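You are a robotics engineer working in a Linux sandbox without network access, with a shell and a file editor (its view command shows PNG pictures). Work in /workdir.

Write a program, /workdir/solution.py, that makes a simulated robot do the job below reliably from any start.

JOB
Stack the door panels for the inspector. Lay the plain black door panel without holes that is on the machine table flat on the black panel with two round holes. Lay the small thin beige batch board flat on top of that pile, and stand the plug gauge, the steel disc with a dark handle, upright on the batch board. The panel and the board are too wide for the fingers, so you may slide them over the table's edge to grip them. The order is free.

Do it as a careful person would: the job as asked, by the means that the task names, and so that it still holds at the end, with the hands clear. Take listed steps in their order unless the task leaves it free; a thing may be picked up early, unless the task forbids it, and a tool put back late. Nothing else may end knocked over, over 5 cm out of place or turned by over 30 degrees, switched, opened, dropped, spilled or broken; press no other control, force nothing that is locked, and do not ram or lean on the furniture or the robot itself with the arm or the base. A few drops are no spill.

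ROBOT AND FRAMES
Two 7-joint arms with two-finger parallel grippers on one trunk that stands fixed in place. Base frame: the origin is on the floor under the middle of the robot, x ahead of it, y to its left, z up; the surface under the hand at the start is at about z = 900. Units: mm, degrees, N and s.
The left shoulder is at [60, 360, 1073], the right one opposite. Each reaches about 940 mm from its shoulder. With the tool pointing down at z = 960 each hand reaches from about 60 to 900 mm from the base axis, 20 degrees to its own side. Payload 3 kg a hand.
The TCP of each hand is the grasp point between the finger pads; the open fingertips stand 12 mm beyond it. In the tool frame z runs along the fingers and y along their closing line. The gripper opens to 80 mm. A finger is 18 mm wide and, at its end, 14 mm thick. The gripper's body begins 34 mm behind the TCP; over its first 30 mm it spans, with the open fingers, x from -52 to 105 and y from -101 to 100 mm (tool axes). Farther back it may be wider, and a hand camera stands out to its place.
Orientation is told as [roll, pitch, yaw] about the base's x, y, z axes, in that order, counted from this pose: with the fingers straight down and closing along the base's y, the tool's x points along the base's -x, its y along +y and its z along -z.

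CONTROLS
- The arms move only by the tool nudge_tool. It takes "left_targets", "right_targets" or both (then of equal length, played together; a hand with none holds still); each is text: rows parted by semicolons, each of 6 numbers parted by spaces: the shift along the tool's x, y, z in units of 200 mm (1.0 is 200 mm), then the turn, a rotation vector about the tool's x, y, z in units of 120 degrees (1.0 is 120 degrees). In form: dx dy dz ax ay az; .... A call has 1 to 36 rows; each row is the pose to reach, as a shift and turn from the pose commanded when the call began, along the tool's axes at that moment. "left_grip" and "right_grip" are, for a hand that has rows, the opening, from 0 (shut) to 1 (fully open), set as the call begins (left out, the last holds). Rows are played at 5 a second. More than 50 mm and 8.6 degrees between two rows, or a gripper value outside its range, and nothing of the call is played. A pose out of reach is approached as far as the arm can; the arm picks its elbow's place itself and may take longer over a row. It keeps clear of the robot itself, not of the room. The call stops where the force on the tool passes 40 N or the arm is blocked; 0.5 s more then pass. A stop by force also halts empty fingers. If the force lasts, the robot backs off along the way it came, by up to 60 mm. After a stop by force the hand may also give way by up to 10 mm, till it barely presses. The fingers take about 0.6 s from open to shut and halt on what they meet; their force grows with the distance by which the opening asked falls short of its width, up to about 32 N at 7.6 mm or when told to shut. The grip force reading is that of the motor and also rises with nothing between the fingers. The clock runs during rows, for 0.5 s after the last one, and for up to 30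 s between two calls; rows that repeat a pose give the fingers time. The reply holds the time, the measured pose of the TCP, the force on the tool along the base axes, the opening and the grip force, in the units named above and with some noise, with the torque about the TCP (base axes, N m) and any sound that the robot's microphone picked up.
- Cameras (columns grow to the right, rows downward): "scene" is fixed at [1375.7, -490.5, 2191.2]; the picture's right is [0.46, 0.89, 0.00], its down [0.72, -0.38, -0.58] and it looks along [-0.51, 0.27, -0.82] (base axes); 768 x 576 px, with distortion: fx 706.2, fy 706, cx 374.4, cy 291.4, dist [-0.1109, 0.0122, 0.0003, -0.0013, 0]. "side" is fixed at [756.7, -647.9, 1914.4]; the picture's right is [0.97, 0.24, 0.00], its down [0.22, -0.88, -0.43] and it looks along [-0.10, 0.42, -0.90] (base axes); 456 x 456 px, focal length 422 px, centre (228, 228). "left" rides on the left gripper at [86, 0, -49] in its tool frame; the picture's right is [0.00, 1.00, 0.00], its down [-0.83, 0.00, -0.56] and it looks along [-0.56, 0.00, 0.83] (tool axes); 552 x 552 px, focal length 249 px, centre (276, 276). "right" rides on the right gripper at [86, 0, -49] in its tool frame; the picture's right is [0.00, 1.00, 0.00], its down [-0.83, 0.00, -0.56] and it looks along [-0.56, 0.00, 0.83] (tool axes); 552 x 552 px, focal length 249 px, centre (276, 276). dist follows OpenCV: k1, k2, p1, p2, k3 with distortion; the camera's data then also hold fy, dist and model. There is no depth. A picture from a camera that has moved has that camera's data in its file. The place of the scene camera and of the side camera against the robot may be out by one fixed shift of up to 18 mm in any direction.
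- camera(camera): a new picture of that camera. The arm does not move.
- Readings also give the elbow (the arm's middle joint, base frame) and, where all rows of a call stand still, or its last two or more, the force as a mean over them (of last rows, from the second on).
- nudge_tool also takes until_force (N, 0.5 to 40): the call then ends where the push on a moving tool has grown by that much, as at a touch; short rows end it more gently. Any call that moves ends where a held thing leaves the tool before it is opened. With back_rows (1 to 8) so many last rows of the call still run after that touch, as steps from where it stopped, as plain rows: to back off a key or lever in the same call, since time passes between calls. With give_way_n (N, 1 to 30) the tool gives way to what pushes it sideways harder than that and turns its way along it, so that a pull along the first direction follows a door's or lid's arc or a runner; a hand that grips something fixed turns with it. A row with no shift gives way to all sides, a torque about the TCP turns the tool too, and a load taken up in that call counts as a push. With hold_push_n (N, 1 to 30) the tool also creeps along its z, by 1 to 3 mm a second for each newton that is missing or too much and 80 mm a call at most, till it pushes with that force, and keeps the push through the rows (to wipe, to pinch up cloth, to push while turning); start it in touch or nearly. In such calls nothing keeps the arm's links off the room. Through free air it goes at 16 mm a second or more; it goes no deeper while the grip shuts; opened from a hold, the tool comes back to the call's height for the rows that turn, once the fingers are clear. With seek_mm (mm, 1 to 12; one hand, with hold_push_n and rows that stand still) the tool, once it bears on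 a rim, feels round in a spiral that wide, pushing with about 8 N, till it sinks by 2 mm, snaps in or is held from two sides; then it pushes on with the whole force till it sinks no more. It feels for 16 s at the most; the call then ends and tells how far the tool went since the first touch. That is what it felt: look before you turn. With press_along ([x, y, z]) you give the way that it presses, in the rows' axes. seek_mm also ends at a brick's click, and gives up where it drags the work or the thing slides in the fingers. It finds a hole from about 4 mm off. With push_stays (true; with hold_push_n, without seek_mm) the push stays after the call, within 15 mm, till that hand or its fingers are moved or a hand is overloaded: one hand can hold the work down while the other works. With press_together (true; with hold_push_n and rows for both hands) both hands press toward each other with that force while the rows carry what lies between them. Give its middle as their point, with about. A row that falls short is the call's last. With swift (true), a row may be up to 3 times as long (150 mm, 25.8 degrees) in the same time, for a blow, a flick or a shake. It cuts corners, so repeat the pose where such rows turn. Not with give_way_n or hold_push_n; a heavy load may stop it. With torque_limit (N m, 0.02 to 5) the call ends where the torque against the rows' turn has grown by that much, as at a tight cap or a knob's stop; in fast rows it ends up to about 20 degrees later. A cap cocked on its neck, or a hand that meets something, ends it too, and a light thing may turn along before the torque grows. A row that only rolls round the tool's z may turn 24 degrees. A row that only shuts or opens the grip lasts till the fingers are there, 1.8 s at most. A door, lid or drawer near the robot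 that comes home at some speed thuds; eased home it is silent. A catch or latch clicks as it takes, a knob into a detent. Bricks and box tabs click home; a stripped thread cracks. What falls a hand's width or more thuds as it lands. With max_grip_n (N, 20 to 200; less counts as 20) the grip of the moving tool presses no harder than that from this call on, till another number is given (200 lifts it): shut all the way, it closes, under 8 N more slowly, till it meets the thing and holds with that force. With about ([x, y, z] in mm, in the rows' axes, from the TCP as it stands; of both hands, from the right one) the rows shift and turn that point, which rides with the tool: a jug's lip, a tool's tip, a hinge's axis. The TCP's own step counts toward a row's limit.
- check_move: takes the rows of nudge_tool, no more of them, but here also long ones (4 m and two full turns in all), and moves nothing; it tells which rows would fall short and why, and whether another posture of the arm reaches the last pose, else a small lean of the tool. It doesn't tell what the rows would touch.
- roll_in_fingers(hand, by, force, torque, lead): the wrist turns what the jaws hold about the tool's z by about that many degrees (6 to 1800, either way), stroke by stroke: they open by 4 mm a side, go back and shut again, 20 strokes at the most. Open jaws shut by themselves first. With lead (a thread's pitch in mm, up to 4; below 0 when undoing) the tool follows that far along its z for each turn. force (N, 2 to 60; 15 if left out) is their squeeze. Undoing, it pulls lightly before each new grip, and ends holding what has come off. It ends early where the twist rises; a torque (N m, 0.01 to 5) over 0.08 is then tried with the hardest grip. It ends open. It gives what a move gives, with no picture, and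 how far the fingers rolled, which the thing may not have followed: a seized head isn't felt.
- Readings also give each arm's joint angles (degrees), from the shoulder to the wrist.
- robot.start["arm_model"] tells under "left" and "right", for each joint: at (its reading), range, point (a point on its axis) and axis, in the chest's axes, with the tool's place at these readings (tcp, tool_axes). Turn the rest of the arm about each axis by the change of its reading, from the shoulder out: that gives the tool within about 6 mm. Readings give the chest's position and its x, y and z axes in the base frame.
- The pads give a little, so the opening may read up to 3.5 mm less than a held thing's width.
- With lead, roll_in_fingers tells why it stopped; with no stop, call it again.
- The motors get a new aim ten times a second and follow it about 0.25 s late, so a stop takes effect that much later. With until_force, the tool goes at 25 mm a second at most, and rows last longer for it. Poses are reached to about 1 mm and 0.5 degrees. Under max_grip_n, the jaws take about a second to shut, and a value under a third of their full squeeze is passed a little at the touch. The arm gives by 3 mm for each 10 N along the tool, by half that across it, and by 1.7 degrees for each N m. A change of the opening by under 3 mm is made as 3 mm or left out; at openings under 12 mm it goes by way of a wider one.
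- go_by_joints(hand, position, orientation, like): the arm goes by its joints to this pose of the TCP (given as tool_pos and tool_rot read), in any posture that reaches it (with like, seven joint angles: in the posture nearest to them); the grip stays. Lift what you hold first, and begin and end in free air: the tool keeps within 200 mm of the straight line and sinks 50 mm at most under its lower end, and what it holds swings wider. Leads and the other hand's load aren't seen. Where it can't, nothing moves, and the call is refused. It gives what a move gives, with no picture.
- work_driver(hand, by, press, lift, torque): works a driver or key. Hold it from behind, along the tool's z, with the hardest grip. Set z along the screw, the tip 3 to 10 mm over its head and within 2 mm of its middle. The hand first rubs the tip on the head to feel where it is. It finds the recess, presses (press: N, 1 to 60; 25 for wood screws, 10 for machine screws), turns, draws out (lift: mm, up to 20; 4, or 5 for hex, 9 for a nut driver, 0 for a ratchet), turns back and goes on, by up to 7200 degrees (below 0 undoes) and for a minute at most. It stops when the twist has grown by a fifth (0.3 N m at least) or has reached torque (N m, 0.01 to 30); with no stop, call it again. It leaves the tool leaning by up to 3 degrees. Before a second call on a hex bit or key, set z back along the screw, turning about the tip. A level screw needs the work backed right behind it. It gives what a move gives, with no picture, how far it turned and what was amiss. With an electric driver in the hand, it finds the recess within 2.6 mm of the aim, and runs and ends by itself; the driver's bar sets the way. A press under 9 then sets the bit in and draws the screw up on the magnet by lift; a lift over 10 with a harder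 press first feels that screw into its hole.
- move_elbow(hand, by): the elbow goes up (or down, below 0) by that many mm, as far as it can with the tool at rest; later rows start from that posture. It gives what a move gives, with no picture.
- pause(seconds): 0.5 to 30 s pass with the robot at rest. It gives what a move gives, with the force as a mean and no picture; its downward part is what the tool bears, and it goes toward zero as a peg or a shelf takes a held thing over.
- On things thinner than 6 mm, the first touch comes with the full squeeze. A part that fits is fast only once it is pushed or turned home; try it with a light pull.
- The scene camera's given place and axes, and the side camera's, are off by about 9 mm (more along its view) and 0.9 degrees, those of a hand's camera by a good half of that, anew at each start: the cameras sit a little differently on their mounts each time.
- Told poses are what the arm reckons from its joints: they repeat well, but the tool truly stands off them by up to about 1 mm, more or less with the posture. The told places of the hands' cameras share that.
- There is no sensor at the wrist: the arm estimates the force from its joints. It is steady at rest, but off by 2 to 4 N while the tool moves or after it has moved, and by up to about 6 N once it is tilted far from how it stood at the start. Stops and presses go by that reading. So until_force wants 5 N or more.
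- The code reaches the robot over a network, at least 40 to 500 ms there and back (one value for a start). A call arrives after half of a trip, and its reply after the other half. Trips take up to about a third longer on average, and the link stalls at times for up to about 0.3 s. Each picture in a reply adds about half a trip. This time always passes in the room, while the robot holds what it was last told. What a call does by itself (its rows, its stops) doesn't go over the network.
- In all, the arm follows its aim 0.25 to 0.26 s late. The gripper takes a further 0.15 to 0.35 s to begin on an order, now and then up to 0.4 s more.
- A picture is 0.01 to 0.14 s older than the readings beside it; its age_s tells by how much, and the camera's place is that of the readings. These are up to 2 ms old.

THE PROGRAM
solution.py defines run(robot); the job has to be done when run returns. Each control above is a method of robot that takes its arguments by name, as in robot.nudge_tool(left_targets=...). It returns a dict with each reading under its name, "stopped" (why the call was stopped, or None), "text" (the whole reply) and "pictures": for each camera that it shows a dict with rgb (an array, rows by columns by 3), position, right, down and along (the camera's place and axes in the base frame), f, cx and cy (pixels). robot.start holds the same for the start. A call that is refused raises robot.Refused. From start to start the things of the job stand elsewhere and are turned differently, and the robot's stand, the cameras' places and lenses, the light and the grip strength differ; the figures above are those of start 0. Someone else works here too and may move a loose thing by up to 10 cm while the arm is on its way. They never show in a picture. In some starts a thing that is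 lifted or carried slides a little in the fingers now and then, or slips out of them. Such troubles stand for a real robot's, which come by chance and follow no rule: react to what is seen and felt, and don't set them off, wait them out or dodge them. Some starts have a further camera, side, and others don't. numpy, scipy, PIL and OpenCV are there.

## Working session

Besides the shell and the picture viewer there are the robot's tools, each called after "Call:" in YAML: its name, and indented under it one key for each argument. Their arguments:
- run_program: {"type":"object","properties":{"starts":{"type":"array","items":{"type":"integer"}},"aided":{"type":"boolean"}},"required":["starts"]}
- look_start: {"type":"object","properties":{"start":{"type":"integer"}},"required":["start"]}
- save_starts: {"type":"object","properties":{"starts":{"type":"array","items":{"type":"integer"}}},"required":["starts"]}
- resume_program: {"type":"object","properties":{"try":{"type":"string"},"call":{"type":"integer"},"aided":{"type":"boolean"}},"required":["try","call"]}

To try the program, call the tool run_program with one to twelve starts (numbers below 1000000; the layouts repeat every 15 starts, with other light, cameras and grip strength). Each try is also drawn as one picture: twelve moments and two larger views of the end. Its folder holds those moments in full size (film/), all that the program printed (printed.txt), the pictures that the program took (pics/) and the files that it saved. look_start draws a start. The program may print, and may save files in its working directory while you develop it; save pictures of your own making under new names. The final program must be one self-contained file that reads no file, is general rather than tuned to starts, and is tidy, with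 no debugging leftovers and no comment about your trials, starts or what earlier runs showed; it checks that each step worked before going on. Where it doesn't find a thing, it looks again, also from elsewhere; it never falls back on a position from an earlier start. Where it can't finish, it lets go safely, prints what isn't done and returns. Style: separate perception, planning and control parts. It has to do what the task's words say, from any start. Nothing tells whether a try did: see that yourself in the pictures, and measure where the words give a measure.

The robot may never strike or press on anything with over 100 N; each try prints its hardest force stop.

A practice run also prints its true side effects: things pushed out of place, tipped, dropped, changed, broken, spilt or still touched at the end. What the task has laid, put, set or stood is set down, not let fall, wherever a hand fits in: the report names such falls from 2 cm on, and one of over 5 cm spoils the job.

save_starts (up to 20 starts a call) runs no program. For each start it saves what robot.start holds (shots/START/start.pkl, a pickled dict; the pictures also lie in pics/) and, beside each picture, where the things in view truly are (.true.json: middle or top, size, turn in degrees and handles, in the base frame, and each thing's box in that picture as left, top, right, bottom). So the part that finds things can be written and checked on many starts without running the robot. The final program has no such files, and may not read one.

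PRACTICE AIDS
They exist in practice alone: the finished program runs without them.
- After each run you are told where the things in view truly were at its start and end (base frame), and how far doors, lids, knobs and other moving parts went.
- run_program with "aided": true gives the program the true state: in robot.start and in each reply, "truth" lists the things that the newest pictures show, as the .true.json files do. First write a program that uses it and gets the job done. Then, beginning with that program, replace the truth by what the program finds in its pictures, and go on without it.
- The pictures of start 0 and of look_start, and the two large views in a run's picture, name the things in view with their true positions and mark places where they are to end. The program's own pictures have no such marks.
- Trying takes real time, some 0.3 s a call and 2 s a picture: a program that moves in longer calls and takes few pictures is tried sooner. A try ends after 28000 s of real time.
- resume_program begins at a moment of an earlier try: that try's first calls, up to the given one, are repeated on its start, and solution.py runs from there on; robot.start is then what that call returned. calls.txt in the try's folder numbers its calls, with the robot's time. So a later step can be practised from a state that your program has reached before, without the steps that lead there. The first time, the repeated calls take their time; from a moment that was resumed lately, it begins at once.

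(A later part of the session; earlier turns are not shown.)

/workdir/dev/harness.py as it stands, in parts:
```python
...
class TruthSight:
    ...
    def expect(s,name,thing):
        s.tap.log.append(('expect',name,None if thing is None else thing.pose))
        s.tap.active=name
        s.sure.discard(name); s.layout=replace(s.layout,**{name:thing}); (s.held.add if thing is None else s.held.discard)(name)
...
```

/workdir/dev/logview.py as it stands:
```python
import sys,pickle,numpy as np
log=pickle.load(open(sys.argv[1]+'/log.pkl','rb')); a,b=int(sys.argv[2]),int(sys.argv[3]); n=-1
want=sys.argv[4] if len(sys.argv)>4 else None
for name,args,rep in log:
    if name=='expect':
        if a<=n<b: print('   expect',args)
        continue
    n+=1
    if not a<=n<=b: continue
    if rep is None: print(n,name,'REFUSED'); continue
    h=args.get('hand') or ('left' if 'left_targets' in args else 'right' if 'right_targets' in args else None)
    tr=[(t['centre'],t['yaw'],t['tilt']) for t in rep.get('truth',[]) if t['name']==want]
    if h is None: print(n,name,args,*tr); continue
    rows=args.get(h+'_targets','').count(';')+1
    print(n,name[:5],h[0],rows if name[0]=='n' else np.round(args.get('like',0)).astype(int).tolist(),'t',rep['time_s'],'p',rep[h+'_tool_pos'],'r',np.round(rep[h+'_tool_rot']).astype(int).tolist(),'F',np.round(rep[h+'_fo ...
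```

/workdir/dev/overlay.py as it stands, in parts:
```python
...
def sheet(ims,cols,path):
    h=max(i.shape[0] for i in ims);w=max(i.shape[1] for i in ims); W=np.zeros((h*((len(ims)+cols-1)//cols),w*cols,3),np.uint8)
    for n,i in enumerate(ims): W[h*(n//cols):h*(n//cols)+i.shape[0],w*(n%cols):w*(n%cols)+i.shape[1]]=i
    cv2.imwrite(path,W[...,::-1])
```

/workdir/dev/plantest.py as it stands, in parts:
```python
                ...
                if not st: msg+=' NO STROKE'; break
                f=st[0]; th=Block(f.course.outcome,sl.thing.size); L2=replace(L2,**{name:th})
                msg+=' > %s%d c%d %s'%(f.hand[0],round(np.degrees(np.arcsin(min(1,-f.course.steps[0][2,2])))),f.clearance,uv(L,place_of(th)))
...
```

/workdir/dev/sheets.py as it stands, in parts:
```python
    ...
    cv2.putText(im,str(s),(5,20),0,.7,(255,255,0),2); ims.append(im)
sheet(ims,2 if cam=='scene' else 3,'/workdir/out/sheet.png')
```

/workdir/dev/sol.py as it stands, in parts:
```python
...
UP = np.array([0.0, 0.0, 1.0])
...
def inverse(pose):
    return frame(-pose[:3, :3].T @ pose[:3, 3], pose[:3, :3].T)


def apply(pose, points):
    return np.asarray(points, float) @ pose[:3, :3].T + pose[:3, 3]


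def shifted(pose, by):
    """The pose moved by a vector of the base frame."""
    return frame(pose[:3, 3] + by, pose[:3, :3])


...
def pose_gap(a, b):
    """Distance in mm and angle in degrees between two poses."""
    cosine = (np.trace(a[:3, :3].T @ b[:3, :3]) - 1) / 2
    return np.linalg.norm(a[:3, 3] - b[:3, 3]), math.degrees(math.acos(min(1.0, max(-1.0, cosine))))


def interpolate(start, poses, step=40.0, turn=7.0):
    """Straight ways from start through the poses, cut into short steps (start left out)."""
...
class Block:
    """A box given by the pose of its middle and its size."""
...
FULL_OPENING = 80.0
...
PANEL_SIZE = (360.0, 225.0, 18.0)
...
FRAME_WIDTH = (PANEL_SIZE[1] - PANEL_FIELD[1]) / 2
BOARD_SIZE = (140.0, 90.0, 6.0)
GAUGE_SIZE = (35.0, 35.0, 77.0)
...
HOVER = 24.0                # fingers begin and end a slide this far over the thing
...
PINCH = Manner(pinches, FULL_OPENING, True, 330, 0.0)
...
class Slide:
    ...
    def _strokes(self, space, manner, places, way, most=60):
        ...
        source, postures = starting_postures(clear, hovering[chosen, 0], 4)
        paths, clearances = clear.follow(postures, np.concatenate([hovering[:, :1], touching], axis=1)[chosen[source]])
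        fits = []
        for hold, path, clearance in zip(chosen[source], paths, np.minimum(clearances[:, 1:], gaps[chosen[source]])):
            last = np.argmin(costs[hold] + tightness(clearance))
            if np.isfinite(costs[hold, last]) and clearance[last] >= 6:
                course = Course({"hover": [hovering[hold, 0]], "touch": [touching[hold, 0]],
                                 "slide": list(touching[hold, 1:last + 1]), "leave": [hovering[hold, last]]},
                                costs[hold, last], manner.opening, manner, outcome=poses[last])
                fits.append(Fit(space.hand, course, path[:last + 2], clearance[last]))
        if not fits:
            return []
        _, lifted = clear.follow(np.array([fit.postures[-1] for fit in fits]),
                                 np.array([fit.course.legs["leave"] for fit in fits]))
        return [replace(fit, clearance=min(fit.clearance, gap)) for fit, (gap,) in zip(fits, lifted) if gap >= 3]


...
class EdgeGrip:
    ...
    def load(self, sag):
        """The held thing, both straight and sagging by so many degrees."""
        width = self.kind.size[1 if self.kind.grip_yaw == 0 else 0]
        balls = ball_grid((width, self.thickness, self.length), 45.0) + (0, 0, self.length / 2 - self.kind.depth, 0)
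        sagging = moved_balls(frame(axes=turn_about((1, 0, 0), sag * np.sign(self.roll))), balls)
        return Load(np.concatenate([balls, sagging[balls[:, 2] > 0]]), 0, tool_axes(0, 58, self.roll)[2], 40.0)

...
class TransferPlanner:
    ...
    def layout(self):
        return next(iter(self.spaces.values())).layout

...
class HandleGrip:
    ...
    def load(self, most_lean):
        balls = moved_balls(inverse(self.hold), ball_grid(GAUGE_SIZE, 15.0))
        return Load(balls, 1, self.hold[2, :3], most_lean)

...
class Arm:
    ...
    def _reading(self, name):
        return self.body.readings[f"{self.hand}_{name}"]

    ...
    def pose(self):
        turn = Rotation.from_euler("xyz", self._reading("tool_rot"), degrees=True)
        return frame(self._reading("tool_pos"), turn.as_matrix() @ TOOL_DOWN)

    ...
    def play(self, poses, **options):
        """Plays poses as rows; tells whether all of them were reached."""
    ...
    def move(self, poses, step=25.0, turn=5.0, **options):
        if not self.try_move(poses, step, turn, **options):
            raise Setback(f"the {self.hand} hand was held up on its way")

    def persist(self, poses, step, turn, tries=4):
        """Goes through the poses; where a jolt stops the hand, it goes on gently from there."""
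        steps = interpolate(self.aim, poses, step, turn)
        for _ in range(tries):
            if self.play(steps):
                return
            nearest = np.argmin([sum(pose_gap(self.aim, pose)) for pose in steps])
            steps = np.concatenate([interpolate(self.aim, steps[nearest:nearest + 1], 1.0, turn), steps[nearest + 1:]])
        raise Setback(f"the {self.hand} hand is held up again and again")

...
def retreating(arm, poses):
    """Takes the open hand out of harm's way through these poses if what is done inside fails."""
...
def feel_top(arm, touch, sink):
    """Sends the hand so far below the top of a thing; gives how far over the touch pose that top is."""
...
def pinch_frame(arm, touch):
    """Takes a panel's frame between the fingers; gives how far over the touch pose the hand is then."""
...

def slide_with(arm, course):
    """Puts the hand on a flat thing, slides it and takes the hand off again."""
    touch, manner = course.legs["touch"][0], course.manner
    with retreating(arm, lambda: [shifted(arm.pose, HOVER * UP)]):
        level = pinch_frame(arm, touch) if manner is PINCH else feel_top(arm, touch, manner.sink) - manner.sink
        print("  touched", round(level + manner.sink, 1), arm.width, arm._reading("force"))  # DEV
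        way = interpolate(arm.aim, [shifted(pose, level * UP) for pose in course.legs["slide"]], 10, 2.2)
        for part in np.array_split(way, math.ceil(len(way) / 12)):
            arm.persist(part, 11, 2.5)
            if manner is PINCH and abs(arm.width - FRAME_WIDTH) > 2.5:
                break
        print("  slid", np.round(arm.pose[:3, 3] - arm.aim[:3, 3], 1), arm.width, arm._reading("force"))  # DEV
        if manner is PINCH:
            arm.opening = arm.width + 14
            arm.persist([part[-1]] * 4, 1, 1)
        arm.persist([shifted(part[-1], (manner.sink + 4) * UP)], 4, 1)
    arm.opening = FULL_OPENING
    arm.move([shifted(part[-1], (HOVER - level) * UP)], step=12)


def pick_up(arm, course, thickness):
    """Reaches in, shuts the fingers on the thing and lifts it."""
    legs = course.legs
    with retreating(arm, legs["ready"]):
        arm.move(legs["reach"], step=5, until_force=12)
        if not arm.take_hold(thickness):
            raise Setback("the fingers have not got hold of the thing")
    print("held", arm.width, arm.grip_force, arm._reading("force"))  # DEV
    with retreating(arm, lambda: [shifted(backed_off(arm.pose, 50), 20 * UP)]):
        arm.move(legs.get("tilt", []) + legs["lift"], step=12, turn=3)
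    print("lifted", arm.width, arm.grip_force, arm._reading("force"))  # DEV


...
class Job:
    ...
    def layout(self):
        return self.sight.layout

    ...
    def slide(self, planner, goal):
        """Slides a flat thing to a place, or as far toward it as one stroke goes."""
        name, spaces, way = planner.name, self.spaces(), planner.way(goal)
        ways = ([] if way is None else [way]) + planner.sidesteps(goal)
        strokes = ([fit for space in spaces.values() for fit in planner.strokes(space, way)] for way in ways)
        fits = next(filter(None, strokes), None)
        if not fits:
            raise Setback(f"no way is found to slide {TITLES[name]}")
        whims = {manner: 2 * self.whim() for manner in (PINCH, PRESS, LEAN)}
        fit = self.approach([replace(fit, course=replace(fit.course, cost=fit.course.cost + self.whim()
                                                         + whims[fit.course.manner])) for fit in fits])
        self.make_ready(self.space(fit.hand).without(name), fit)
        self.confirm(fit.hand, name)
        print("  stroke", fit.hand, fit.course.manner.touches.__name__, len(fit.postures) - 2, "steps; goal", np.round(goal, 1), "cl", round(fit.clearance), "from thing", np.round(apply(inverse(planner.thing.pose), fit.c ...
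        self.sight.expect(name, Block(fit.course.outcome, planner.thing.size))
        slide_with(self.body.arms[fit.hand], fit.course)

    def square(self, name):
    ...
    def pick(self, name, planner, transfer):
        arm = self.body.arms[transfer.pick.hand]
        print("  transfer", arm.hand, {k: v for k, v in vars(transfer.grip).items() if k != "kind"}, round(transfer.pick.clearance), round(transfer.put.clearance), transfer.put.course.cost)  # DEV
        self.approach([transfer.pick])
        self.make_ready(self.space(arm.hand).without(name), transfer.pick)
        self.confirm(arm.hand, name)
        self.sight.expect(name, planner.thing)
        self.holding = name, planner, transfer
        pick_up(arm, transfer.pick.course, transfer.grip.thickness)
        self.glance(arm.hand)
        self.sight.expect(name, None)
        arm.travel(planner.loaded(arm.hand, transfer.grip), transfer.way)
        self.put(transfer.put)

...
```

Call:
run_program:
  starts: [3,5,6,8,9,10,11,13]
  aided: true

```text
start 3: the program ran to its end; ended at 459 s after 267 calls; force stops 2, the hardest at 40 N; side effects: none; picture: runs/025_start3/film.png
truly, at the start (base frame, mm): door panel middle [741.0, -124.0, 909.0], turned 74.0 degrees; bored door panel middle [383.0, -453.0, 909.0], turned -141.0 degrees; batch board middle [91.0, -632.0, 903.0], turned -62.0 degrees; plug gauge middle [444.0, -701.0, 938.0], turned 50.0 degrees; counter reset button middle [604.0, -816.0, 1175.0], slid to -0.0 (shut 0.0, open 5.0); motor start button middle [653.0, -766.0, 1085.0], slid to -0.0 (shut 0.0, open 5.0); motor stop button middle [604.0, -816.0, 1085.0], slid to -0.0 (shut 0.0, open 5.0); first head switch middle [547.0, -865.0, 1085.0], turned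 to 90.0 degrees (shut 0.0, open 90.0); bore button middle [706.0, -713.0, 1085.0], slid to -0.0 (shut 0.0, open 5.0)
truly, at the end (base frame, mm): door panel middle [381.0, -455.0, 927.0], turned -141.0 degrees; bored door panel middle [383.0, -453.0, 909.0], turned -141.0 degrees; batch board middle [381.0, -455.0, 936.0], turned -141.0 degrees; plug gauge middle [381.0, -455.0, 977.0], turned 151.0 degrees
truly, parts that move: counter reset button slides from 0 (shut) to 5 (open) mm: -0 at the start, -0 to -0 on the way, -0 at the end; motor start button slides from 0 (shut) to 5 (open) mm: -0 at the start, -0 to -0 on the way, -0 at the end; motor stop button slides from 0 (shut) to 5 (open) mm: -0 at the start, -0 to -0 on the way, -0 at the end; first head switch turns from 0 (shut) to 90 (open) degrees: 90 at the start, 90 to 90 on the way, 90 at the end; bore button slides from 0 (shut) to 5 (open) mm: -0 at the start, -0 to -0 on the way, -0 at the end; second head switch turns from 0 (shut) to 90 (open) degrees: 90 at the start, 90 to 90 on the way, 90 at the end; drill head switch turns from 0 (shut) to 90 (open) degrees: 0 at the start, 0 to 0 on the way, 0 at the end; emergency stop button slides from 0 (shut) to 12 (open) mm: 0 at the start, 0 to 0 on the way, 0 at the end
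END calls 281 real 468 steps 17 setbacks 0

start 5: the program ran to its end; ended at 469 s after 229 calls; force stops 0; side effects: none; picture: runs/025_start5/film.png
truly, at the start (base frame, mm): door panel middle [597.0, 369.0, 909.0], turned -101.0 degrees; bored door panel middle [666.0, -156.0, 909.0], turned 108.0 degrees; batch board middle [611.0, -535.0, 903.0], turned -173.0 degrees; plug gauge middle [904.0, 195.0, 938.0], turned 90.0 degrees; second cup bit middle [646.0, 409.0, 1102.0], turned to 0.0 degrees (shut 0.0, open 360.0); second boring head middle [644.0, 409.0, 1290.0], slid to -0.0 (shut 0.0, open 192.0); second depth wheel middle [600.0, 409.0, 1398.0], turned to 180.0 degrees (shut 0.0, open 180.0)
truly, at the end (base frame, mm): door panel middle [654.0, -159.0, 927.0], turned -72.0 degrees; bored door panel middle [666.0, -156.0, 909.0], turned 108.0 degrees; batch board middle [654.0, -159.0, 936.0], turned -82.0 degrees; plug gauge middle [656.0, -162.0, 977.0], turned 56.0 degrees
truly, parts that move: second cup bit turns from 0 (shut) to 360 (open) degrees: 0 at the start, 0 to 0 on the way, 0 at the end; second boring head slides from 0 (shut) to 192 (open) mm: -0 at the start, -0 to -0 on the way, -0 at the end; second depth wheel turns from 0 (shut) to 180 (open) degrees: 180 at the start, 180 to 180 on the way, 180 at the end; first boring head slides from 0 (shut) to 192 (open) mm: -0 at the start, -0 to -0 on the way, -0 at the end; first cup bit turns from 0 (shut) to 360 (open) degrees: 0 at the start, 0 to 0 on the way, 0 at the end; hinge arm turns from 0 (shut) to 100 (open) degrees: -0 at the start, -0 to -0 on the way, -0 at the end; first head switch turns from 0 (shut) to 90 (open) degrees: 90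 at the start, 90 to 90 on the way, 90 at the end; second head switch turns from 0 (shut) to 90 (open) degrees: 90 at the start, 90 to 90 on the way, 90 at the end
END calls 241 real 430 steps 14 setbacks 0

start 6: the program ran to its end; ended at 555 s after 281 calls; force stops 0; side effects: none; picture: runs/025_start6/film.png
truly, at the start (base frame, mm): door panel middle [536.0, 514.0, 909.0], turned -154.0 degrees; bored door panel middle [601.0, -175.0, 909.0], turned 0.0 degrees; batch board middle [471.0, -496.0, 903.0], turned 25.0 degrees; plug gauge middle [771.0, 6.0, 938.0], turned 70.0 degrees; second cup bit middle [546.0, 459.0, 1102.0], turned to 0.0 degrees (shut 0.0, open 360.0); first cup bit middle [546.0, 703.0, 1102.0], turned to 0.0 degrees (shut 0.0, open 360.0); second boring head middle [544.0, 459.0, 1290.0], slid to -0.0 (shut 0.0, open 192.0); first boring head middle [544.0, 703.0, 1290.0], slid to -0.0 (shut 0.0, open 192.0); second depth wheel middle [500.0, 459.0, 1398.0], turned to 180.0 degrees (shut 0.0, open 180.0); wood chip middle [551.0, 823.0, 902.0], turned -60.0 degrees; wood chip middle [603.0, 827.0, 902.0], turned -70.0 degrees; hinge arm middle [697.0, -679.0, 940.0], turned to -0.0 degrees (shut 0.0, open 100.0); emergency stop button middle [933.0, -370.0, 1090.0], slid to 0.0 (shut 0.0, open 12.0)
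truly, at the end (base frame, mm): door panel middle [600.0, -170.0, 927.0], turned -180.0 degrees; bored door panel middle [601.0, -175.0, 909.0], turned 0.0 degrees; batch board middle [599.0, -171.0, 936.0], turned -10.0 degrees; plug gauge middle [600.0, -171.0, 977.0], turned 50.0 degrees
truly, parts that move: second cup bit turns from 0 (shut) to 360 (open) degrees: 0 at the start, 0 to 0 on the way, 0 at the end; first cup bit turns from 0 (shut) to 360 (open) degrees: 0 at the start, 0 to 0 on the way, 0 at the end; second boring head slides from 0 (shut) to 192 (open) mm: -0 at the start, -0 to -0 on the way, -0 at the end; first boring head slides from 0 (shut) to 192 (open) mm: -0 at the start, -0 to -0 on the way, -0 at the end; second depth wheel turns from 0 (shut) to 180 (open) degrees: 180 at the start, 180 to 180 on the way, 180 at the end; hinge arm turns from 0 (shut) to 100 (open) degrees: -0 at the start, -0 to -0 on the way, -0 at the end; emergency stop button slides from 0 (shut) to 12 (open) mm: 0 at the start, 0 to 0 on the way, 0 at the end; hinge arm turns from 0 (shut) to 100 (open) degrees: -0 at the start, -0 to -0 on the way, -0 at the end
END calls 295 real 534 steps 19 setbacks 0

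start 8: the program ran to its end; ended at 541 s after 290 calls; force stops 0; side effects: none; picture: runs/025_start8/film.png
truly, at the start (base frame, mm): door panel middle [791.0, -180.0, 909.0], turned -82.0 degrees; bored door panel middle [337.0, -605.0, 909.0], turned 47.0 degrees; batch board middle [51.0, -817.0, 903.0], turned -168.0 degrees; plug gauge middle [702.0, -505.0, 938.0], turned 165.0 degrees; second cup bit middle [746.0, -238.0, 1102.0], turned to 0.0 degrees (shut 0.0, open 360.0)
truly, at the end (base frame, mm): door panel middle [340.0, -610.0, 927.0], turned 47.0 degrees; bored door panel middle [337.0, -605.0, 909.0], turned 47.0 degrees; batch board middle [339.0, -612.0, 936.0], turned -123.0 degrees; plug gauge middle [339.0, -613.0, 977.0], turned 74.0 degrees
truly, parts that move: second cup bit turns from 0 (shut) to 360 (open) degrees: 0 at the start, 0 to 0 on the way, 0 at the end; first head switch turns from 0 (shut) to 90 (open) degrees: 90 at the start, 90 to 90 on the way, 90 at the end; motor stop button slides from 0 (shut) to 5 (open) mm: -0 at the start, -0 to -0 on the way, -0 at the end; second head switch turns from 0 (shut) to 90 (open) degrees: 90 at the start, 90 to 90 on the way, 90 at the end; drill head switch turns from 0 (shut) to 90 (open) degrees: 0 at the start, 0 to 0 on the way, 0 at the end; emergency stop button slides from 0 (shut) to 12 (open) mm: 0 at the start, 0 to 0 on the way, 0 at the end; second boring head slides from 0 (shut) to 192 (open) mm: -0 at the start, -0 to -0 on the way, -0 at the end; second depth wheel turns from 0 (shut) to 180 (open) degrees: 180 at the start, 180 to 180 on the way, 180 at the end
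END calls 310 real 535 steps 22 setbacks 2

start 9: the program ran to its end; ended at 327 s after 207 calls; force stops 0; side effects: none; picture: runs/025_start9/film.png
truly, at the start (base frame, mm): door panel middle [569.0, 236.0, 909.0], turned -115.0 degrees; bored door panel middle [579.0, -190.0, 909.0], turned -96.0 degrees; batch board middle [522.0, -554.0, 903.0], turned 40.0 degrees; plug gauge middle [820.0, -275.0, 938.0], turned -150.0 degrees; second cup bit middle [596.0, 309.0, 1102.0], turned to 0.0 degrees (shut 0.0, open 360.0); second boring head middle [594.0, 309.0, 1290.0], slid to -0.0 (shut 0.0, open 192.0); second depth wheel middle [550.0, 309.0, 1398.0], turned to 180.0 degrees (shut 0.0, open 180.0)
truly, at the end (base frame, mm): door panel middle [575.0, -189.0, 927.0], turned -96.0 degrees; bored door panel middle [579.0, -190.0, 909.0], turned -96.0 degrees; batch board middle [576.0, -189.0, 936.0], turned 74.0 degrees; plug gauge middle [576.0, -189.0, 977.0], turned -71.0 degrees
truly, parts that move: second cup bit turns from 0 (shut) to 360 (open) degrees: 0 at the start, 0 to 0 on the way, 0 at the end; second boring head slides from 0 (shut) to 192 (open) mm: -0 at the start, -0 to -0 on the way, -0 at the end; second depth wheel turns from 0 (shut) to 180 (open) degrees: 180 at the start, 180 to 180 on the way, 180 at the end; second head switch turns from 0 (shut) to 90 (open) degrees: 90 at the start, 90 to 90 on the way, 90 at the end; drill head switch turns from 0 (shut) to 90 (open) degrees: 0 at the start, 0 to 0 on the way, 0 at the end; mains switch turns from 0 (shut) to 90 (open) degrees: 90 at the start, 90 to 90 on the way, 90 at the end; emergency stop button slides from 0 (shut) to 12 (open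) mm: 0 at the start, 0 to 0 on the way, 0 at the end; counter reset button slides from 0 (shut) to 5 (open) mm: -0 at the start, -0 to -0 on the way, -0 at the end
END calls 220 real 334 steps 16 setbacks 0

start 10: the program ran to its end; ended at 386 s after 238 calls; force stops 0; side effects: none; picture: runs/025_start10/film.png
truly, at the start (base frame, mm): door panel middle [609.0, 604.0, 909.0], turned -88.0 degrees; bored door panel middle [605.0, -56.0, 909.0], turned -50.0 degrees; batch board middle [507.0, -390.0, 903.0], turned 25.0 degrees; plug gauge middle [870.0, 188.0, 938.0], turned -5.0 degrees; second cup bit middle [596.0, 609.0, 1102.0], turned to 0.0 degrees (shut 0.0, open 360.0); second boring head middle [594.0, 609.0, 1290.0], slid to -0.0 (shut 0.0, open 192.0); emergency stop button middle [983.0, -220.0, 1090.0], slid to 0.0 (shut 0.0, open 12.0); bore button middle [1004.0, 195.0, 1085.0], slid to -0.0 (shut 0.0, open 5.0); mains switch middle [1000.0, -215.0, 1175.0], turned to 90.0 degrees (shut 0.0, open 90.0); drill head switch middle [999.0, -145.0, 1085.0], turned to 0.0 degrees (shut 0.0, open 90.0); hinge arm middle [747.0, -529.0, 940.0], turned to -0.0 degrees (shut 0.0, open 100.0); air valve lever middle [987.0, -342.0, 1120.0], turned to 90.0 degrees (shut 0.0, open 90.0); second depth wheel middle [550.0, 609.0, 1398.0], turned to 180.0 degrees (shut 0.0, open 180.0); motor start button middle [1004.0, 120.0, 1085.0], slid to -0.0 (shut 0.0, open 5.0); second head switch middle [999.0, -85.0, 1085.0], turned to 90.0 degrees (shut 0.0, open 90.0); cup hinge middle [765.0, -528.0, 910.0], turned -88.0 degrees
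truly, at the end (base frame, mm): door panel middle [614.0, -47.0, 927.0], turned 130.0 degrees; bored door panel middle [605.0, -56.0, 909.0], turned -50.0 degrees; batch board middle [614.0, -45.0, 936.0], turned -50.0 degrees; plug gauge middle [614.0, -46.0, 977.0], turned 75.0 degrees
truly, parts that move: second cup bit turns from 0 (shut) to 360 (open) degrees: 0 at the start, 0 to 0 on the way, 0 at the end; second boring head slides from 0 (shut) to 192 (open) mm: -0 at the start, -0 to -0 on the way, -0 at the end; emergency stop button slides from 0 (shut) to 12 (open) mm: 0 at the start, 0 to 0 on the way, 0 at the end; bore button slides from 0 (shut) to 5 (open) mm: -0 at the start, -0 to -0 on the way, -0 at the end; mains switch turns from 0 (shut) to 90 (open) degrees: 90 at the start, 90 to 90 on the way, 90 at the end; drill head switch turns from 0 (shut) to 90 (open) degrees: 0 at the start, 0 to 0 on the way, 0 at the end; hinge arm turns from 0 (shut) to 100 (open) degrees: -0 at the start, -0 to -0 on the way, -0 at the end; air valve lever turns from 0 (shut) to 90 (open) degrees: 90 at the start, 90 to 90 on the way, 90 at the end
END calls 250 real 374 steps 14 setbacks 0

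start 11: the program ran to its end; ended at 680 s after 371 calls; force stops 1, the hardest at 40 N; side effects: none; picture: runs/025_start11/film.png
truly, at the start (base frame, mm): door panel middle [560.0, 481.0, 909.0], turned -98.0 degrees; bored door panel middle [645.0, -176.0, 909.0], turned 101.0 degrees; batch board middle [538.0, -471.0, 903.0], turned 23.0 degrees; plug gauge middle [642.0, 191.0, 938.0], turned -99.0 degrees; second cup bit middle [496.0, 409.0, 1102.0], turned to 0.0 degrees (shut 0.0, open 360.0); second boring head middle [494.0, 409.0, 1290.0], slid to -0.0 (shut 0.0, open 192.0); bore button middle [904.0, -5.0, 1085.0], slid to -0.0 (shut 0.0, open 5.0); motor start button middle [904.0, -80.0, 1085.0], slid to -0.0 (shut 0.0, open 5.0); motor stop button middle [904.0, -150.0, 1085.0], slid to -0.0 (shut 0.0, open 5.0)
truly, at the end (base frame, mm): door panel middle [647.0, -177.0, 927.0], turned -78.0 degrees; bored door panel middle [645.0, -176.0, 909.0], turned 101.0 degrees; batch board middle [647.0, -177.0, 936.0], turned 102.0 degrees; plug gauge middle [648.0, -177.0, 977.0], turned -41.0 degrees; first boring head middle [494.0, 653.0, 1290.0], slid to -0.0 (shut 0.0, open 192.0); first cup bit middle [496.0, 653.0, 1102.0], turned to 0.0 degrees (shut 0.0, open 360.0); second boring head middle [494.0, 409.0, 1290.0], slid to -0.0 (shut 0.0, open 192.0); second cup bit middle [496.0, 409.0, 1102.0], turned to 0.0 degrees (shut 0.0, open 360.0); wood chip middle [501.0, 773.0, 902.0], turned -60.0 degrees
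truly, parts that move: second cup bit turns from 0 (shut) to 360 (open) degrees: 0 at the start, 0 to 0 on the way, 0 at the end; second boring head slides from 0 (shut) to 192 (open) mm: -0 at the start, -0 to -0 on the way, -0 at the end; bore button slides from 0 (shut) to 5 (open) mm: -0 at the start, -0 to -0 on the way, -0 at the end; motor start button slides from 0 (shut) to 5 (open) mm: -0 at the start, -0 to -0 on the way, -0 at the end; motor stop button slides from 0 (shut) to 5 (open) mm: -0 at the start, -0 to -0 on the way, -0 at the end; first boring head slides from 0 (shut) to 192 (open) mm: -0 at the start, -0 to -0 on the way, -0 at the end; first cup bit turns from 0 (shut) to 360 (open) degrees: 0 at the start, 0 to 0 on the way, 0 at the end; hinge arm turns from 0 (shut) to 100 (open) degrees: -0 at the start, -0 to -0 on the way, -0 at the end
END calls 388 real 653 steps 25 setbacks 2

start 13: the program ran to its end; ended at 360 s after 222 calls; force stops 0; side effects: none; picture: runs/025_start13/film.png
truly, at the start (base frame, mm): door panel middle [623.0, 341.0, 909.0], turned 129.0 degrees; bored door panel middle [647.0, -95.0, 909.0], turned 83.0 degrees; batch board middle [610.0, -415.0, 903.0], turned -125.0 degrees; plug gauge middle [905.0, -206.0, 938.0], turned 82.0 degrees; second boring head middle [644.0, 359.0, 1290.0], slid to -0.0 (shut 0.0, open 192.0); second cup bit middle [646.0, 359.0, 1102.0], turned to 0.0 degrees (shut 0.0, open 360.0); second depth wheel middle [600.0, 359.0, 1398.0], turned to 180.0 degrees (shut 0.0, open 180.0)
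truly, at the end (base frame, mm): door panel middle [646.0, -96.0, 927.0], turned 83.0 degrees; bored door panel middle [647.0, -95.0, 909.0], turned 83.0 degrees; batch board middle [647.0, -93.0, 936.0], turned -107.0 degrees; plug gauge middle [647.0, -93.0, 977.0], turned 122.0 degrees
truly, parts that move: second boring head slides from 0 (shut) to 192 (open) mm: -0 at the start, -0 to -0 on the way, -0 at the end; second cup bit turns from 0 (shut) to 360 (open) degrees: 0 at the start, 0 to 0 on the way, 0 at the end; second depth wheel turns from 0 (shut) to 180 (open) degrees: 180 at the start, 180 to 180 on the way, 180 at the end; first boring head slides from 0 (shut) to 192 (open) mm: -0 at the start, -0 to -0 on the way, -0 at the end; first cup bit turns from 0 (shut) to 360 (open) degrees: 0 at the start, 0 to 0 on the way, 0 at the end; hinge arm turns from 0 (shut) to 100 (open) degrees: -0 at the start, -0 to -0 on the way, -0 at the end; counter reset button slides from 0 (shut) to 5 (open) mm: -0 at the start, -0 to -0 on the way, -0 at the end; bore button slides from 0 (shut) to 5 (open) mm: -0 at the start, -0 to -0 on the way, -0 at the end
END calls 236 real 364 steps 18 setbacks 1
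```

```bash
cd /workdir
for s in 3 5 6 8 9 10 11 13; do echo "= $s $(grep strength runs/025_start$s/notes.txt) strokes $(grep -c stroke runs/025_start$s/notes.txt)"; grep -E "MOVED|stopped|reach|heard|refused|Setback" runs/025_start$s/notes.txt | cut -c1-130; done; grep -A3 -E "stroke" runs/025_start11/notes.txt | grep -E "stroke|slid" | cut -c1-90 | head -20
```

```text
= 3 strength [18.5, 18.6] strokes 4
   [74] stopped in row 6 (right hand): the held thing left the tool; the commanded pose is now the measured one
   [75] stopped in row 6 (right hand): force at 40 N 
   [105] stopped in row 6 (left hand): force at 40 N 
= 5 strength [34.1, 33.9] strokes 2
= 6 strength [17.3, 17.4] strokes 4
   [69] stopped in row 8 (left hand): the held thing left the tool; the commanded pose is now the measured one
= 8 strength [23.5, 25.4] strokes 4
   [57] stopped in row 8 (left hand): the held thing left the tool; the commanded pose is now the measured one
   [165] stopped in row 7 (right hand): the held thing left the tool; the commanded pose is now the measured one
Setback: the held thing has slipped out of the fingers.
   [242] stopped in row 13 (right hand): the held thing left the tool; the commanded pose is now the measured one
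Setback: the held thing has slipped out of the fingers.
= 9 strength [28.0, 28.3] strokes 3
= 10 strength [30.4, 27.1] strokes 2
= 11 strength [23.2, 23.3] strokes 6
Setback: the right arm has not come into the planned posture.
   [107] stopped in row 10 (right hand): force at 40 N 
   [311] stopped in row 4 (left hand): the held thing left the tool; the commanded pose is now the measured one
Setback: the held thing has slipped out of the fingers.
= 13 strength [14.2, 15.1] strokes 4
   [101] MOVED board [610.0, -415.0, 903.0] -> [585.0, -469.0, 903.0] -125.0 -125.0 0
   [102] MOVED board [585.0, -469.0, 903.0] -> [574.0, -491.0, 903.0] -125.0 -125.0 0
Setback: the batch board is no longer where it was.
  stroke left leans 13 steps; goal [393. 166. 105.] cl 21 from thing [184. -75.  34.]
  slid [3.1 1.9 5.7] 79.9 [0.9, 7.9, 15.9]
  stroke right pinches 12 steps; goal [375.4 175.  132. ] cl 24 from thing [155.   0.  19.
  slid [-0.3 -0.3 -0.5] 54.0 [0.3, 1.3, -1.6]
  stroke right pinches 4 steps; goal [384.6 154.  120. ] cl 36 from thing [155. -35.  19.]
  slid [ 0.2  0.5 -0.9] 50.4 [-2.8, 2.7, 1.0]
  stroke right leans 1 steps; goal [ 645. -176.  101.] cl 38 from thing [46. -9. 36.]
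  slid [-0.6  1.8  6.2] 79.4 [-7.1, 1.8, 14.0]
  stroke right pinches 2 steps; goal [ 645. -176.  101.] cl 46 from thing [-100.   88.   1
  slid [ 0.8 -0.7 -1. ] 49.4 [-2.3, 0.3, 0.6]
  stroke right presses 9 steps; goal [ 377.1 -651.    15. ] cl 25 from thing [ 15. -20.  1
  slid [3.8 0.1 5.5] 66.0 [2.7, 5.9, 17.2]
```

```bash
cd /workdir && python3 dev/logview.py runs/025_start8 55 60 "door panel" | cut -c1-150; python3 dev/logview.py runs/025_start8 161 167 "batch board"| cut -c1-150;  python3 dev/logview.py runs/025_start8 241 243 "plug gauge"| cut -c1-150; python3 dev/logview.py runs/025_start13 99 105 "batch board"| cut -c1-150; grep -B6 "not come into" runs/025_start11/notes.txt | cut -c1-120; grep -A4 "\[74\]" runs/025_start3/notes.txt | cut -c1-120;  grep -A4 "\[69\]" runs/025_start6/notes.txt | cut -c1-120
```

```text
55 nudge l 5 t 100.4 p [735.4, -31.4, 928.1] r [0, 0, 8] F [-1, -2, 2] w 49.8 ([791.0, -180.0, 909.0], -82.0, 0) 
56 nudge l 12 t 104.5 p [752.9, 12.7, 927.3] r [0, 0, -11] F [-1, -2, 1] w 49.8 ([758.0, -145.0, 909.0], -100.0, 0) 
57 nudge l 12 t 106.7 p [764.6, 29.8, 930.1] r [0, 0, -22] F [-2, -1, 2] w 39.9 ([753.0, -135.0, 909.0], -105.0, 0) stopped in row 8 (left ha
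58 nudge l 8 t 109.2 p [772.0, 37.8, 930.0] r [0, 0, -30] F [-2, -3, 5] w 43.9 ([754.0, -134.0, 909.0], -105.0, 0) 
59 nudge l 4 t 112.3 p [772.1, 38.2, 930.0] r [0, 0, -30] F [-1, -1, 5] w 57.8 ([753.0, -134.0, 909.0], -105.0, 0) 
60 nudge l 1 t 114.2 p [772.0, 37.9, 931.4] r [0, 0, -30] F [-2, -3, 1] w 57.8 ([753.0, -134.0, 909.0], -105.0, 0) 
161 nudge r 28 t 321.3 p [-15.1, -818.5, 1045.2] r [40, 0, -120] F [0, -1, -1] w 6.0 ([17.0, -837.0, 1001.0], 150.0, 50) 
162 camera {'camera': 'scene'} ([17.0, -837.0, 1001.0], 150.0, 50)
163 camera {'camera': 'right'} ([17.0, -837.0, 1001.0], 150.0, 50)
164 camera {'camera': 'side'} ([17.0, -837.0, 1001.0], 150.0, 50)
   expect board
165 nudge r 7 t 325.2 p [80.6, -810.8, 1056.8] r [40, 0, -103] F [-1, -1, 1] w 0.0 ([57.0, -819.0, 904.0], 163.0, 2) stopped in row 7 (right h
166 nudge r 3 t 327.5 p [80.8, -810.8, 1057.1] r [40, 0, -103] F [-2, -1, 0] w 80.0 ([57.0, -819.0, 903.0], 163.0, 0) 
   expect board
167 camera {'camera': 'scene'} ([57.0, -819.0, 903.0], 163.0, 0)
241 camera {'camera': 'side'} ([702.0, -505.0, 980.0], 166.0, 0)
   expect gauge
242 nudge r 28 t 463.8 p [619.3, -581.8, 996.7] r [0, -1, -83] F [1, -1, 1] w 0.0 ([643.0, -567.0, 938.0], 134.0, 0) stopped in row 13 (right 
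243 nudge r 3 t 466.3 p [619.2, -581.9, 996.6] r [0, -2, -83] F [1, -1, 1] w 80.0 ([643.0, -567.0, 938.0], 134.0, 0) 
99 camera {'camera': 'side'} ([610.0, -415.0, 903.0], -125.0, 0)
100 nudge r 5 t 173.5 p [630.0, -252.9, 1077.3] r [1, 9, -166] F [-2, 1, -1] w 79.6 ([610.0, -415.0, 903.0], -125.0, 0) 
101 go_by r [-81, 72, 92, 120, -74, 83, -137] t 175.0 p [610.1, -414.1, 941.9] r [0, 0, 175] F [-2, 2, 0] w 79.6 ([585.0, -469.0, 903.0], -125.0, 0) 
102 nudge r 4 t 177.6 p [610.0, -415.3, 942.5] r [0, 0, 175] F [-2, 2, 0] w 65.6 ([574.0, -491.0, 903.0], -125.0, 0) 
103 camera {'camera': 'scene'} ([574.0, -491.0, 903.0], -125.0, 0)
104 camera {'camera': 'right'} ([574.0, -491.0, 903.0], -125.0, 0)
105 camera {'camera': 'side'} ([574.0, -491.0, 903.0], -125.0, 0)
  stroke left leans 13 steps; goal [393. 166. 105.] cl 21 from thing [184. -75.  34.]
  touched -0.2 78.7 [-4.7, -0.9, 18.0]
  slid [3.1 1.9 5.7] 79.9 [0.9, 7.9, 15.9]
STEP look_at ('plain',) 150.5
   true plain [441.0, 220.0, 909.0] -104.0 tilt 0 off ([2.2, 16.3, 0.0], -6.0) u 91
STEP fetch ('plain',) 154.1
Setback: the right arm has not come into the planned posture.
   [74] stopped in row 6 (right hand): the held thing left the tool; the commanded pose is now the measured one
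   [75] stopped in row 6 (right hand): force at 40 N 
  slid [1.1 0.  2. ] 41.8 [2.5, -0.8, 3.4]
STEP look_at ('plain',) 129.1
   true plain [626.0, -90.0, 909.0] 36.0 tilt 0 off ([12.7, -10.3, 0.0], 6.0) u 56
   [69] stopped in row 8 (left hand): the held thing left the tool; the commanded pose is now the measured one
  slid [0.1 0.2 1.9] 42.1 [-0.9, 1.8, 8.2]
STEP look_at ('plain',) 139.6
   true plain [498.0, 412.0, 909.0] -132.0 tilt 0 off ([-235.0, 119.9, 0.0], -57.0) u 98
STEP look_at ('plain',) 148.7
```

```bash
cd /workdir && python3 - <<'EOF'
p='parts/70_control.py'; s=open(p).read()
s=s.replace('''    def persist(self, poses, step, turn, tries=4):
        """Goes through the poses; where a jolt stops the hand, it goes on gently from there."""
        steps = interpolate(self.aim, poses, step, turn)
        for _ in range(tries):
            if self.play(steps):
                return
''','''    def persist(self, poses, step, turn, unless=lambda: False):
        """Goes through the poses; where a jolt stops the hand, it goes on gently from there."""
        steps = interpolate(self.aim, poses, step, turn)
        for _ in range(4):
            if self.play(steps) or unless():
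                return
''')
open(p,'w').write(s)
p='parts/72_handling.py'; s=open(p).read()
a=s.index('def slide_with'); b=s.index('def pick_up')
s=s[:a]+'''def slide_with(arm, course):
    """Puts the hand on a flat thing, slides it and takes the hand off again; gives how the hand has moved."""
    touch, manner = course.legs["touch"][0], course.manner

    def has_lost_it():
        return manner is PINCH and abs(arm.width - FRAME_WIDTH) > 2.5

    with retreating(arm, lambda: [shifted(arm.pose, HOVER * UP)]):
        level = pinch_frame(arm, touch) if manner is PINCH else feel_top(arm, touch, manner.sink) - manner.sink
        start = arm.aim
        way = interpolate(start, [shifted(pose, level * UP) for pose in course.legs["slide"]], 10, 2.2)
        for part in np.array_split(way, math.ceil(len(way) / 12)):
            arm.persist(part, 11, 2.5, unless=has_lost_it)
            if has_lost_it():
                break
        print("  slid", round(level + manner.sink, 1), np.round(arm.pose[:3, 3] - arm.aim[:3, 3], 1), arm.width, arm._reading("force"))  # DEV
        end = min(way, key=lambda pose: sum(pose_gap(arm.aim, pose)))
        if manner is PINCH:
            arm.opening = FRAME_WIDTH + 14
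            arm.persist([arm.aim] * 4, 1, 1)
        arm.persist([shifted(end, (manner.sink + 4) * UP)], 4, 2)
    arm.opening = FULL_OPENING
    arm.move([shifted(end, (HOVER - level) * UP)], step=12)
    return end @ inverse(start)


'''+s[b:]
open(p,'w').write(s)
p='parts/80_job.py'; s=open(p).read()
s=s.replace('''        self.sight.expect(name, Block(fit.course.outcome, planner.thing.size))
        slide_with(self.body.arms[fit.hand], fit.course)
''','''        self.sight.expect(name, planner.thing)
        motion = slide_with(self.body.arms[fit.hand], fit.course)
        self.sight.expect(name, Block(motion @ planner.thing.pose, planner.thing.size))
''')
open(p,'w').write(s)
p='parts/54_skills.py'; s=open(p).read()
s=s.replace("manner.opening, manner, outcome=poses[last])","manner.opening, manner)")
open(p,'w').write(s)
p='dev/plantest.py'; s=open(p).read()
s=s.replace("th=Block(f.course.outcome,sl.thing.size)","th=Block(f.course.legs['slide'][-1]@inverse(f.course.legs['touch'][0])@sl.thing.pose,sl.thing.size)"); open(p,'w').write(s)
EOF
python3 build.py lib
cat > dev/data.py <<'EOF'
"""Recorded runs as sequences of glances and expectations (development only)."""
import sys,pickle,glob,os,re; sys.path.insert(0,'/workdir/dev')
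import numpy as np, cv2, truth as T, sol
from sol import *
NAMES={v:k for k,v in T.NAMES.items()}
SIZES={'plain':PANEL_SIZE,'bored':PANEL_SIZE,'board':BOARD_SIZE,'gauge':GAUGE_SIZE}
def number(run): return int(re.search(r'start(\d+)',run).group(1))
def events(run,pixels=True):
    """yields ('glance',call,pictures,readings,truth) and ('expect',name,pose)"""
    log=pickle.load(open(run+'/log.pkl','rb')); n=-1; pics={}; true={}; read={}; M=T.layout(number(run)).machine
    for name,args,rep in log+[('end',None,None)]:
        if pics and (name!='camera' or first==0 or args['camera'] in pics): yield 'glance',first,pics,dict(read),dict(true); pics={}
        if name=='expect': yield 'expect',args,rep; continue
        n+=1
        if rep is None: continue
        read.update(rep)
        for t in rep.get('truth',[]):
            if t['name'] in NAMES and apply(inverse(M),t['centre'])[1]<650: true[NAMES[t['name']]]=t
        for c,p in rep['pictures'].items():
            if not pics: first=n
            p=dict(p); p['file']=f'{run}/pics/{n:03d}_{c}.png'
            if pixels: p['rgb']=cv2.imread(p['file'])[...,::-1].copy()
            pics[c]=p
def glances(run,pixels=True): return [e for e in events(run,pixels) if e[0]=='glance']
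RUNS=sorted(glob.glob('/workdir/runs/02[245]_start*'),key=number)
EOF
cd dev; cat > dbg1.py <<'EOF'
from data import *
from overlay import sheet
ims=[]
for r in RUNS[1:13:2]:
    g=glances(r,False)[1]; im=cv2.imread(g[2]['scene']['file'])[...,::-1].copy(); cv2.putText(im,str(number(r)),(5,20),0,.7,(255,255,0),2); ims.append(im)
sheet(ims,2,'/workdir/out/sheet.png')
EOF
python3 dbg1.py
```

```text
[ WARN:0@0.315] global loadsave.cpp:275 findDecoder imread_('/workdir/runs/024_start1/pics/018_scene.png'): can't open/read file: check file path/integrity
Traceback (most recent call last):
  File "/workdir/dev/dbg1.py", line 5, in <module>
    g=glances(r,False)[1]; im=cv2.imread(g[2]['scene']['file'])[...,::-1].copy(); cv2.putText(im,str(number(r)),(5,20),0,.7,(255,255,0),2); ims.append(im)
                              ~~~~~~~~~~~~~~~~~~~~~~~~~~~~~~~~~^^^^^^^^^^
TypeError: 'NoneType' object is not subscriptable
```

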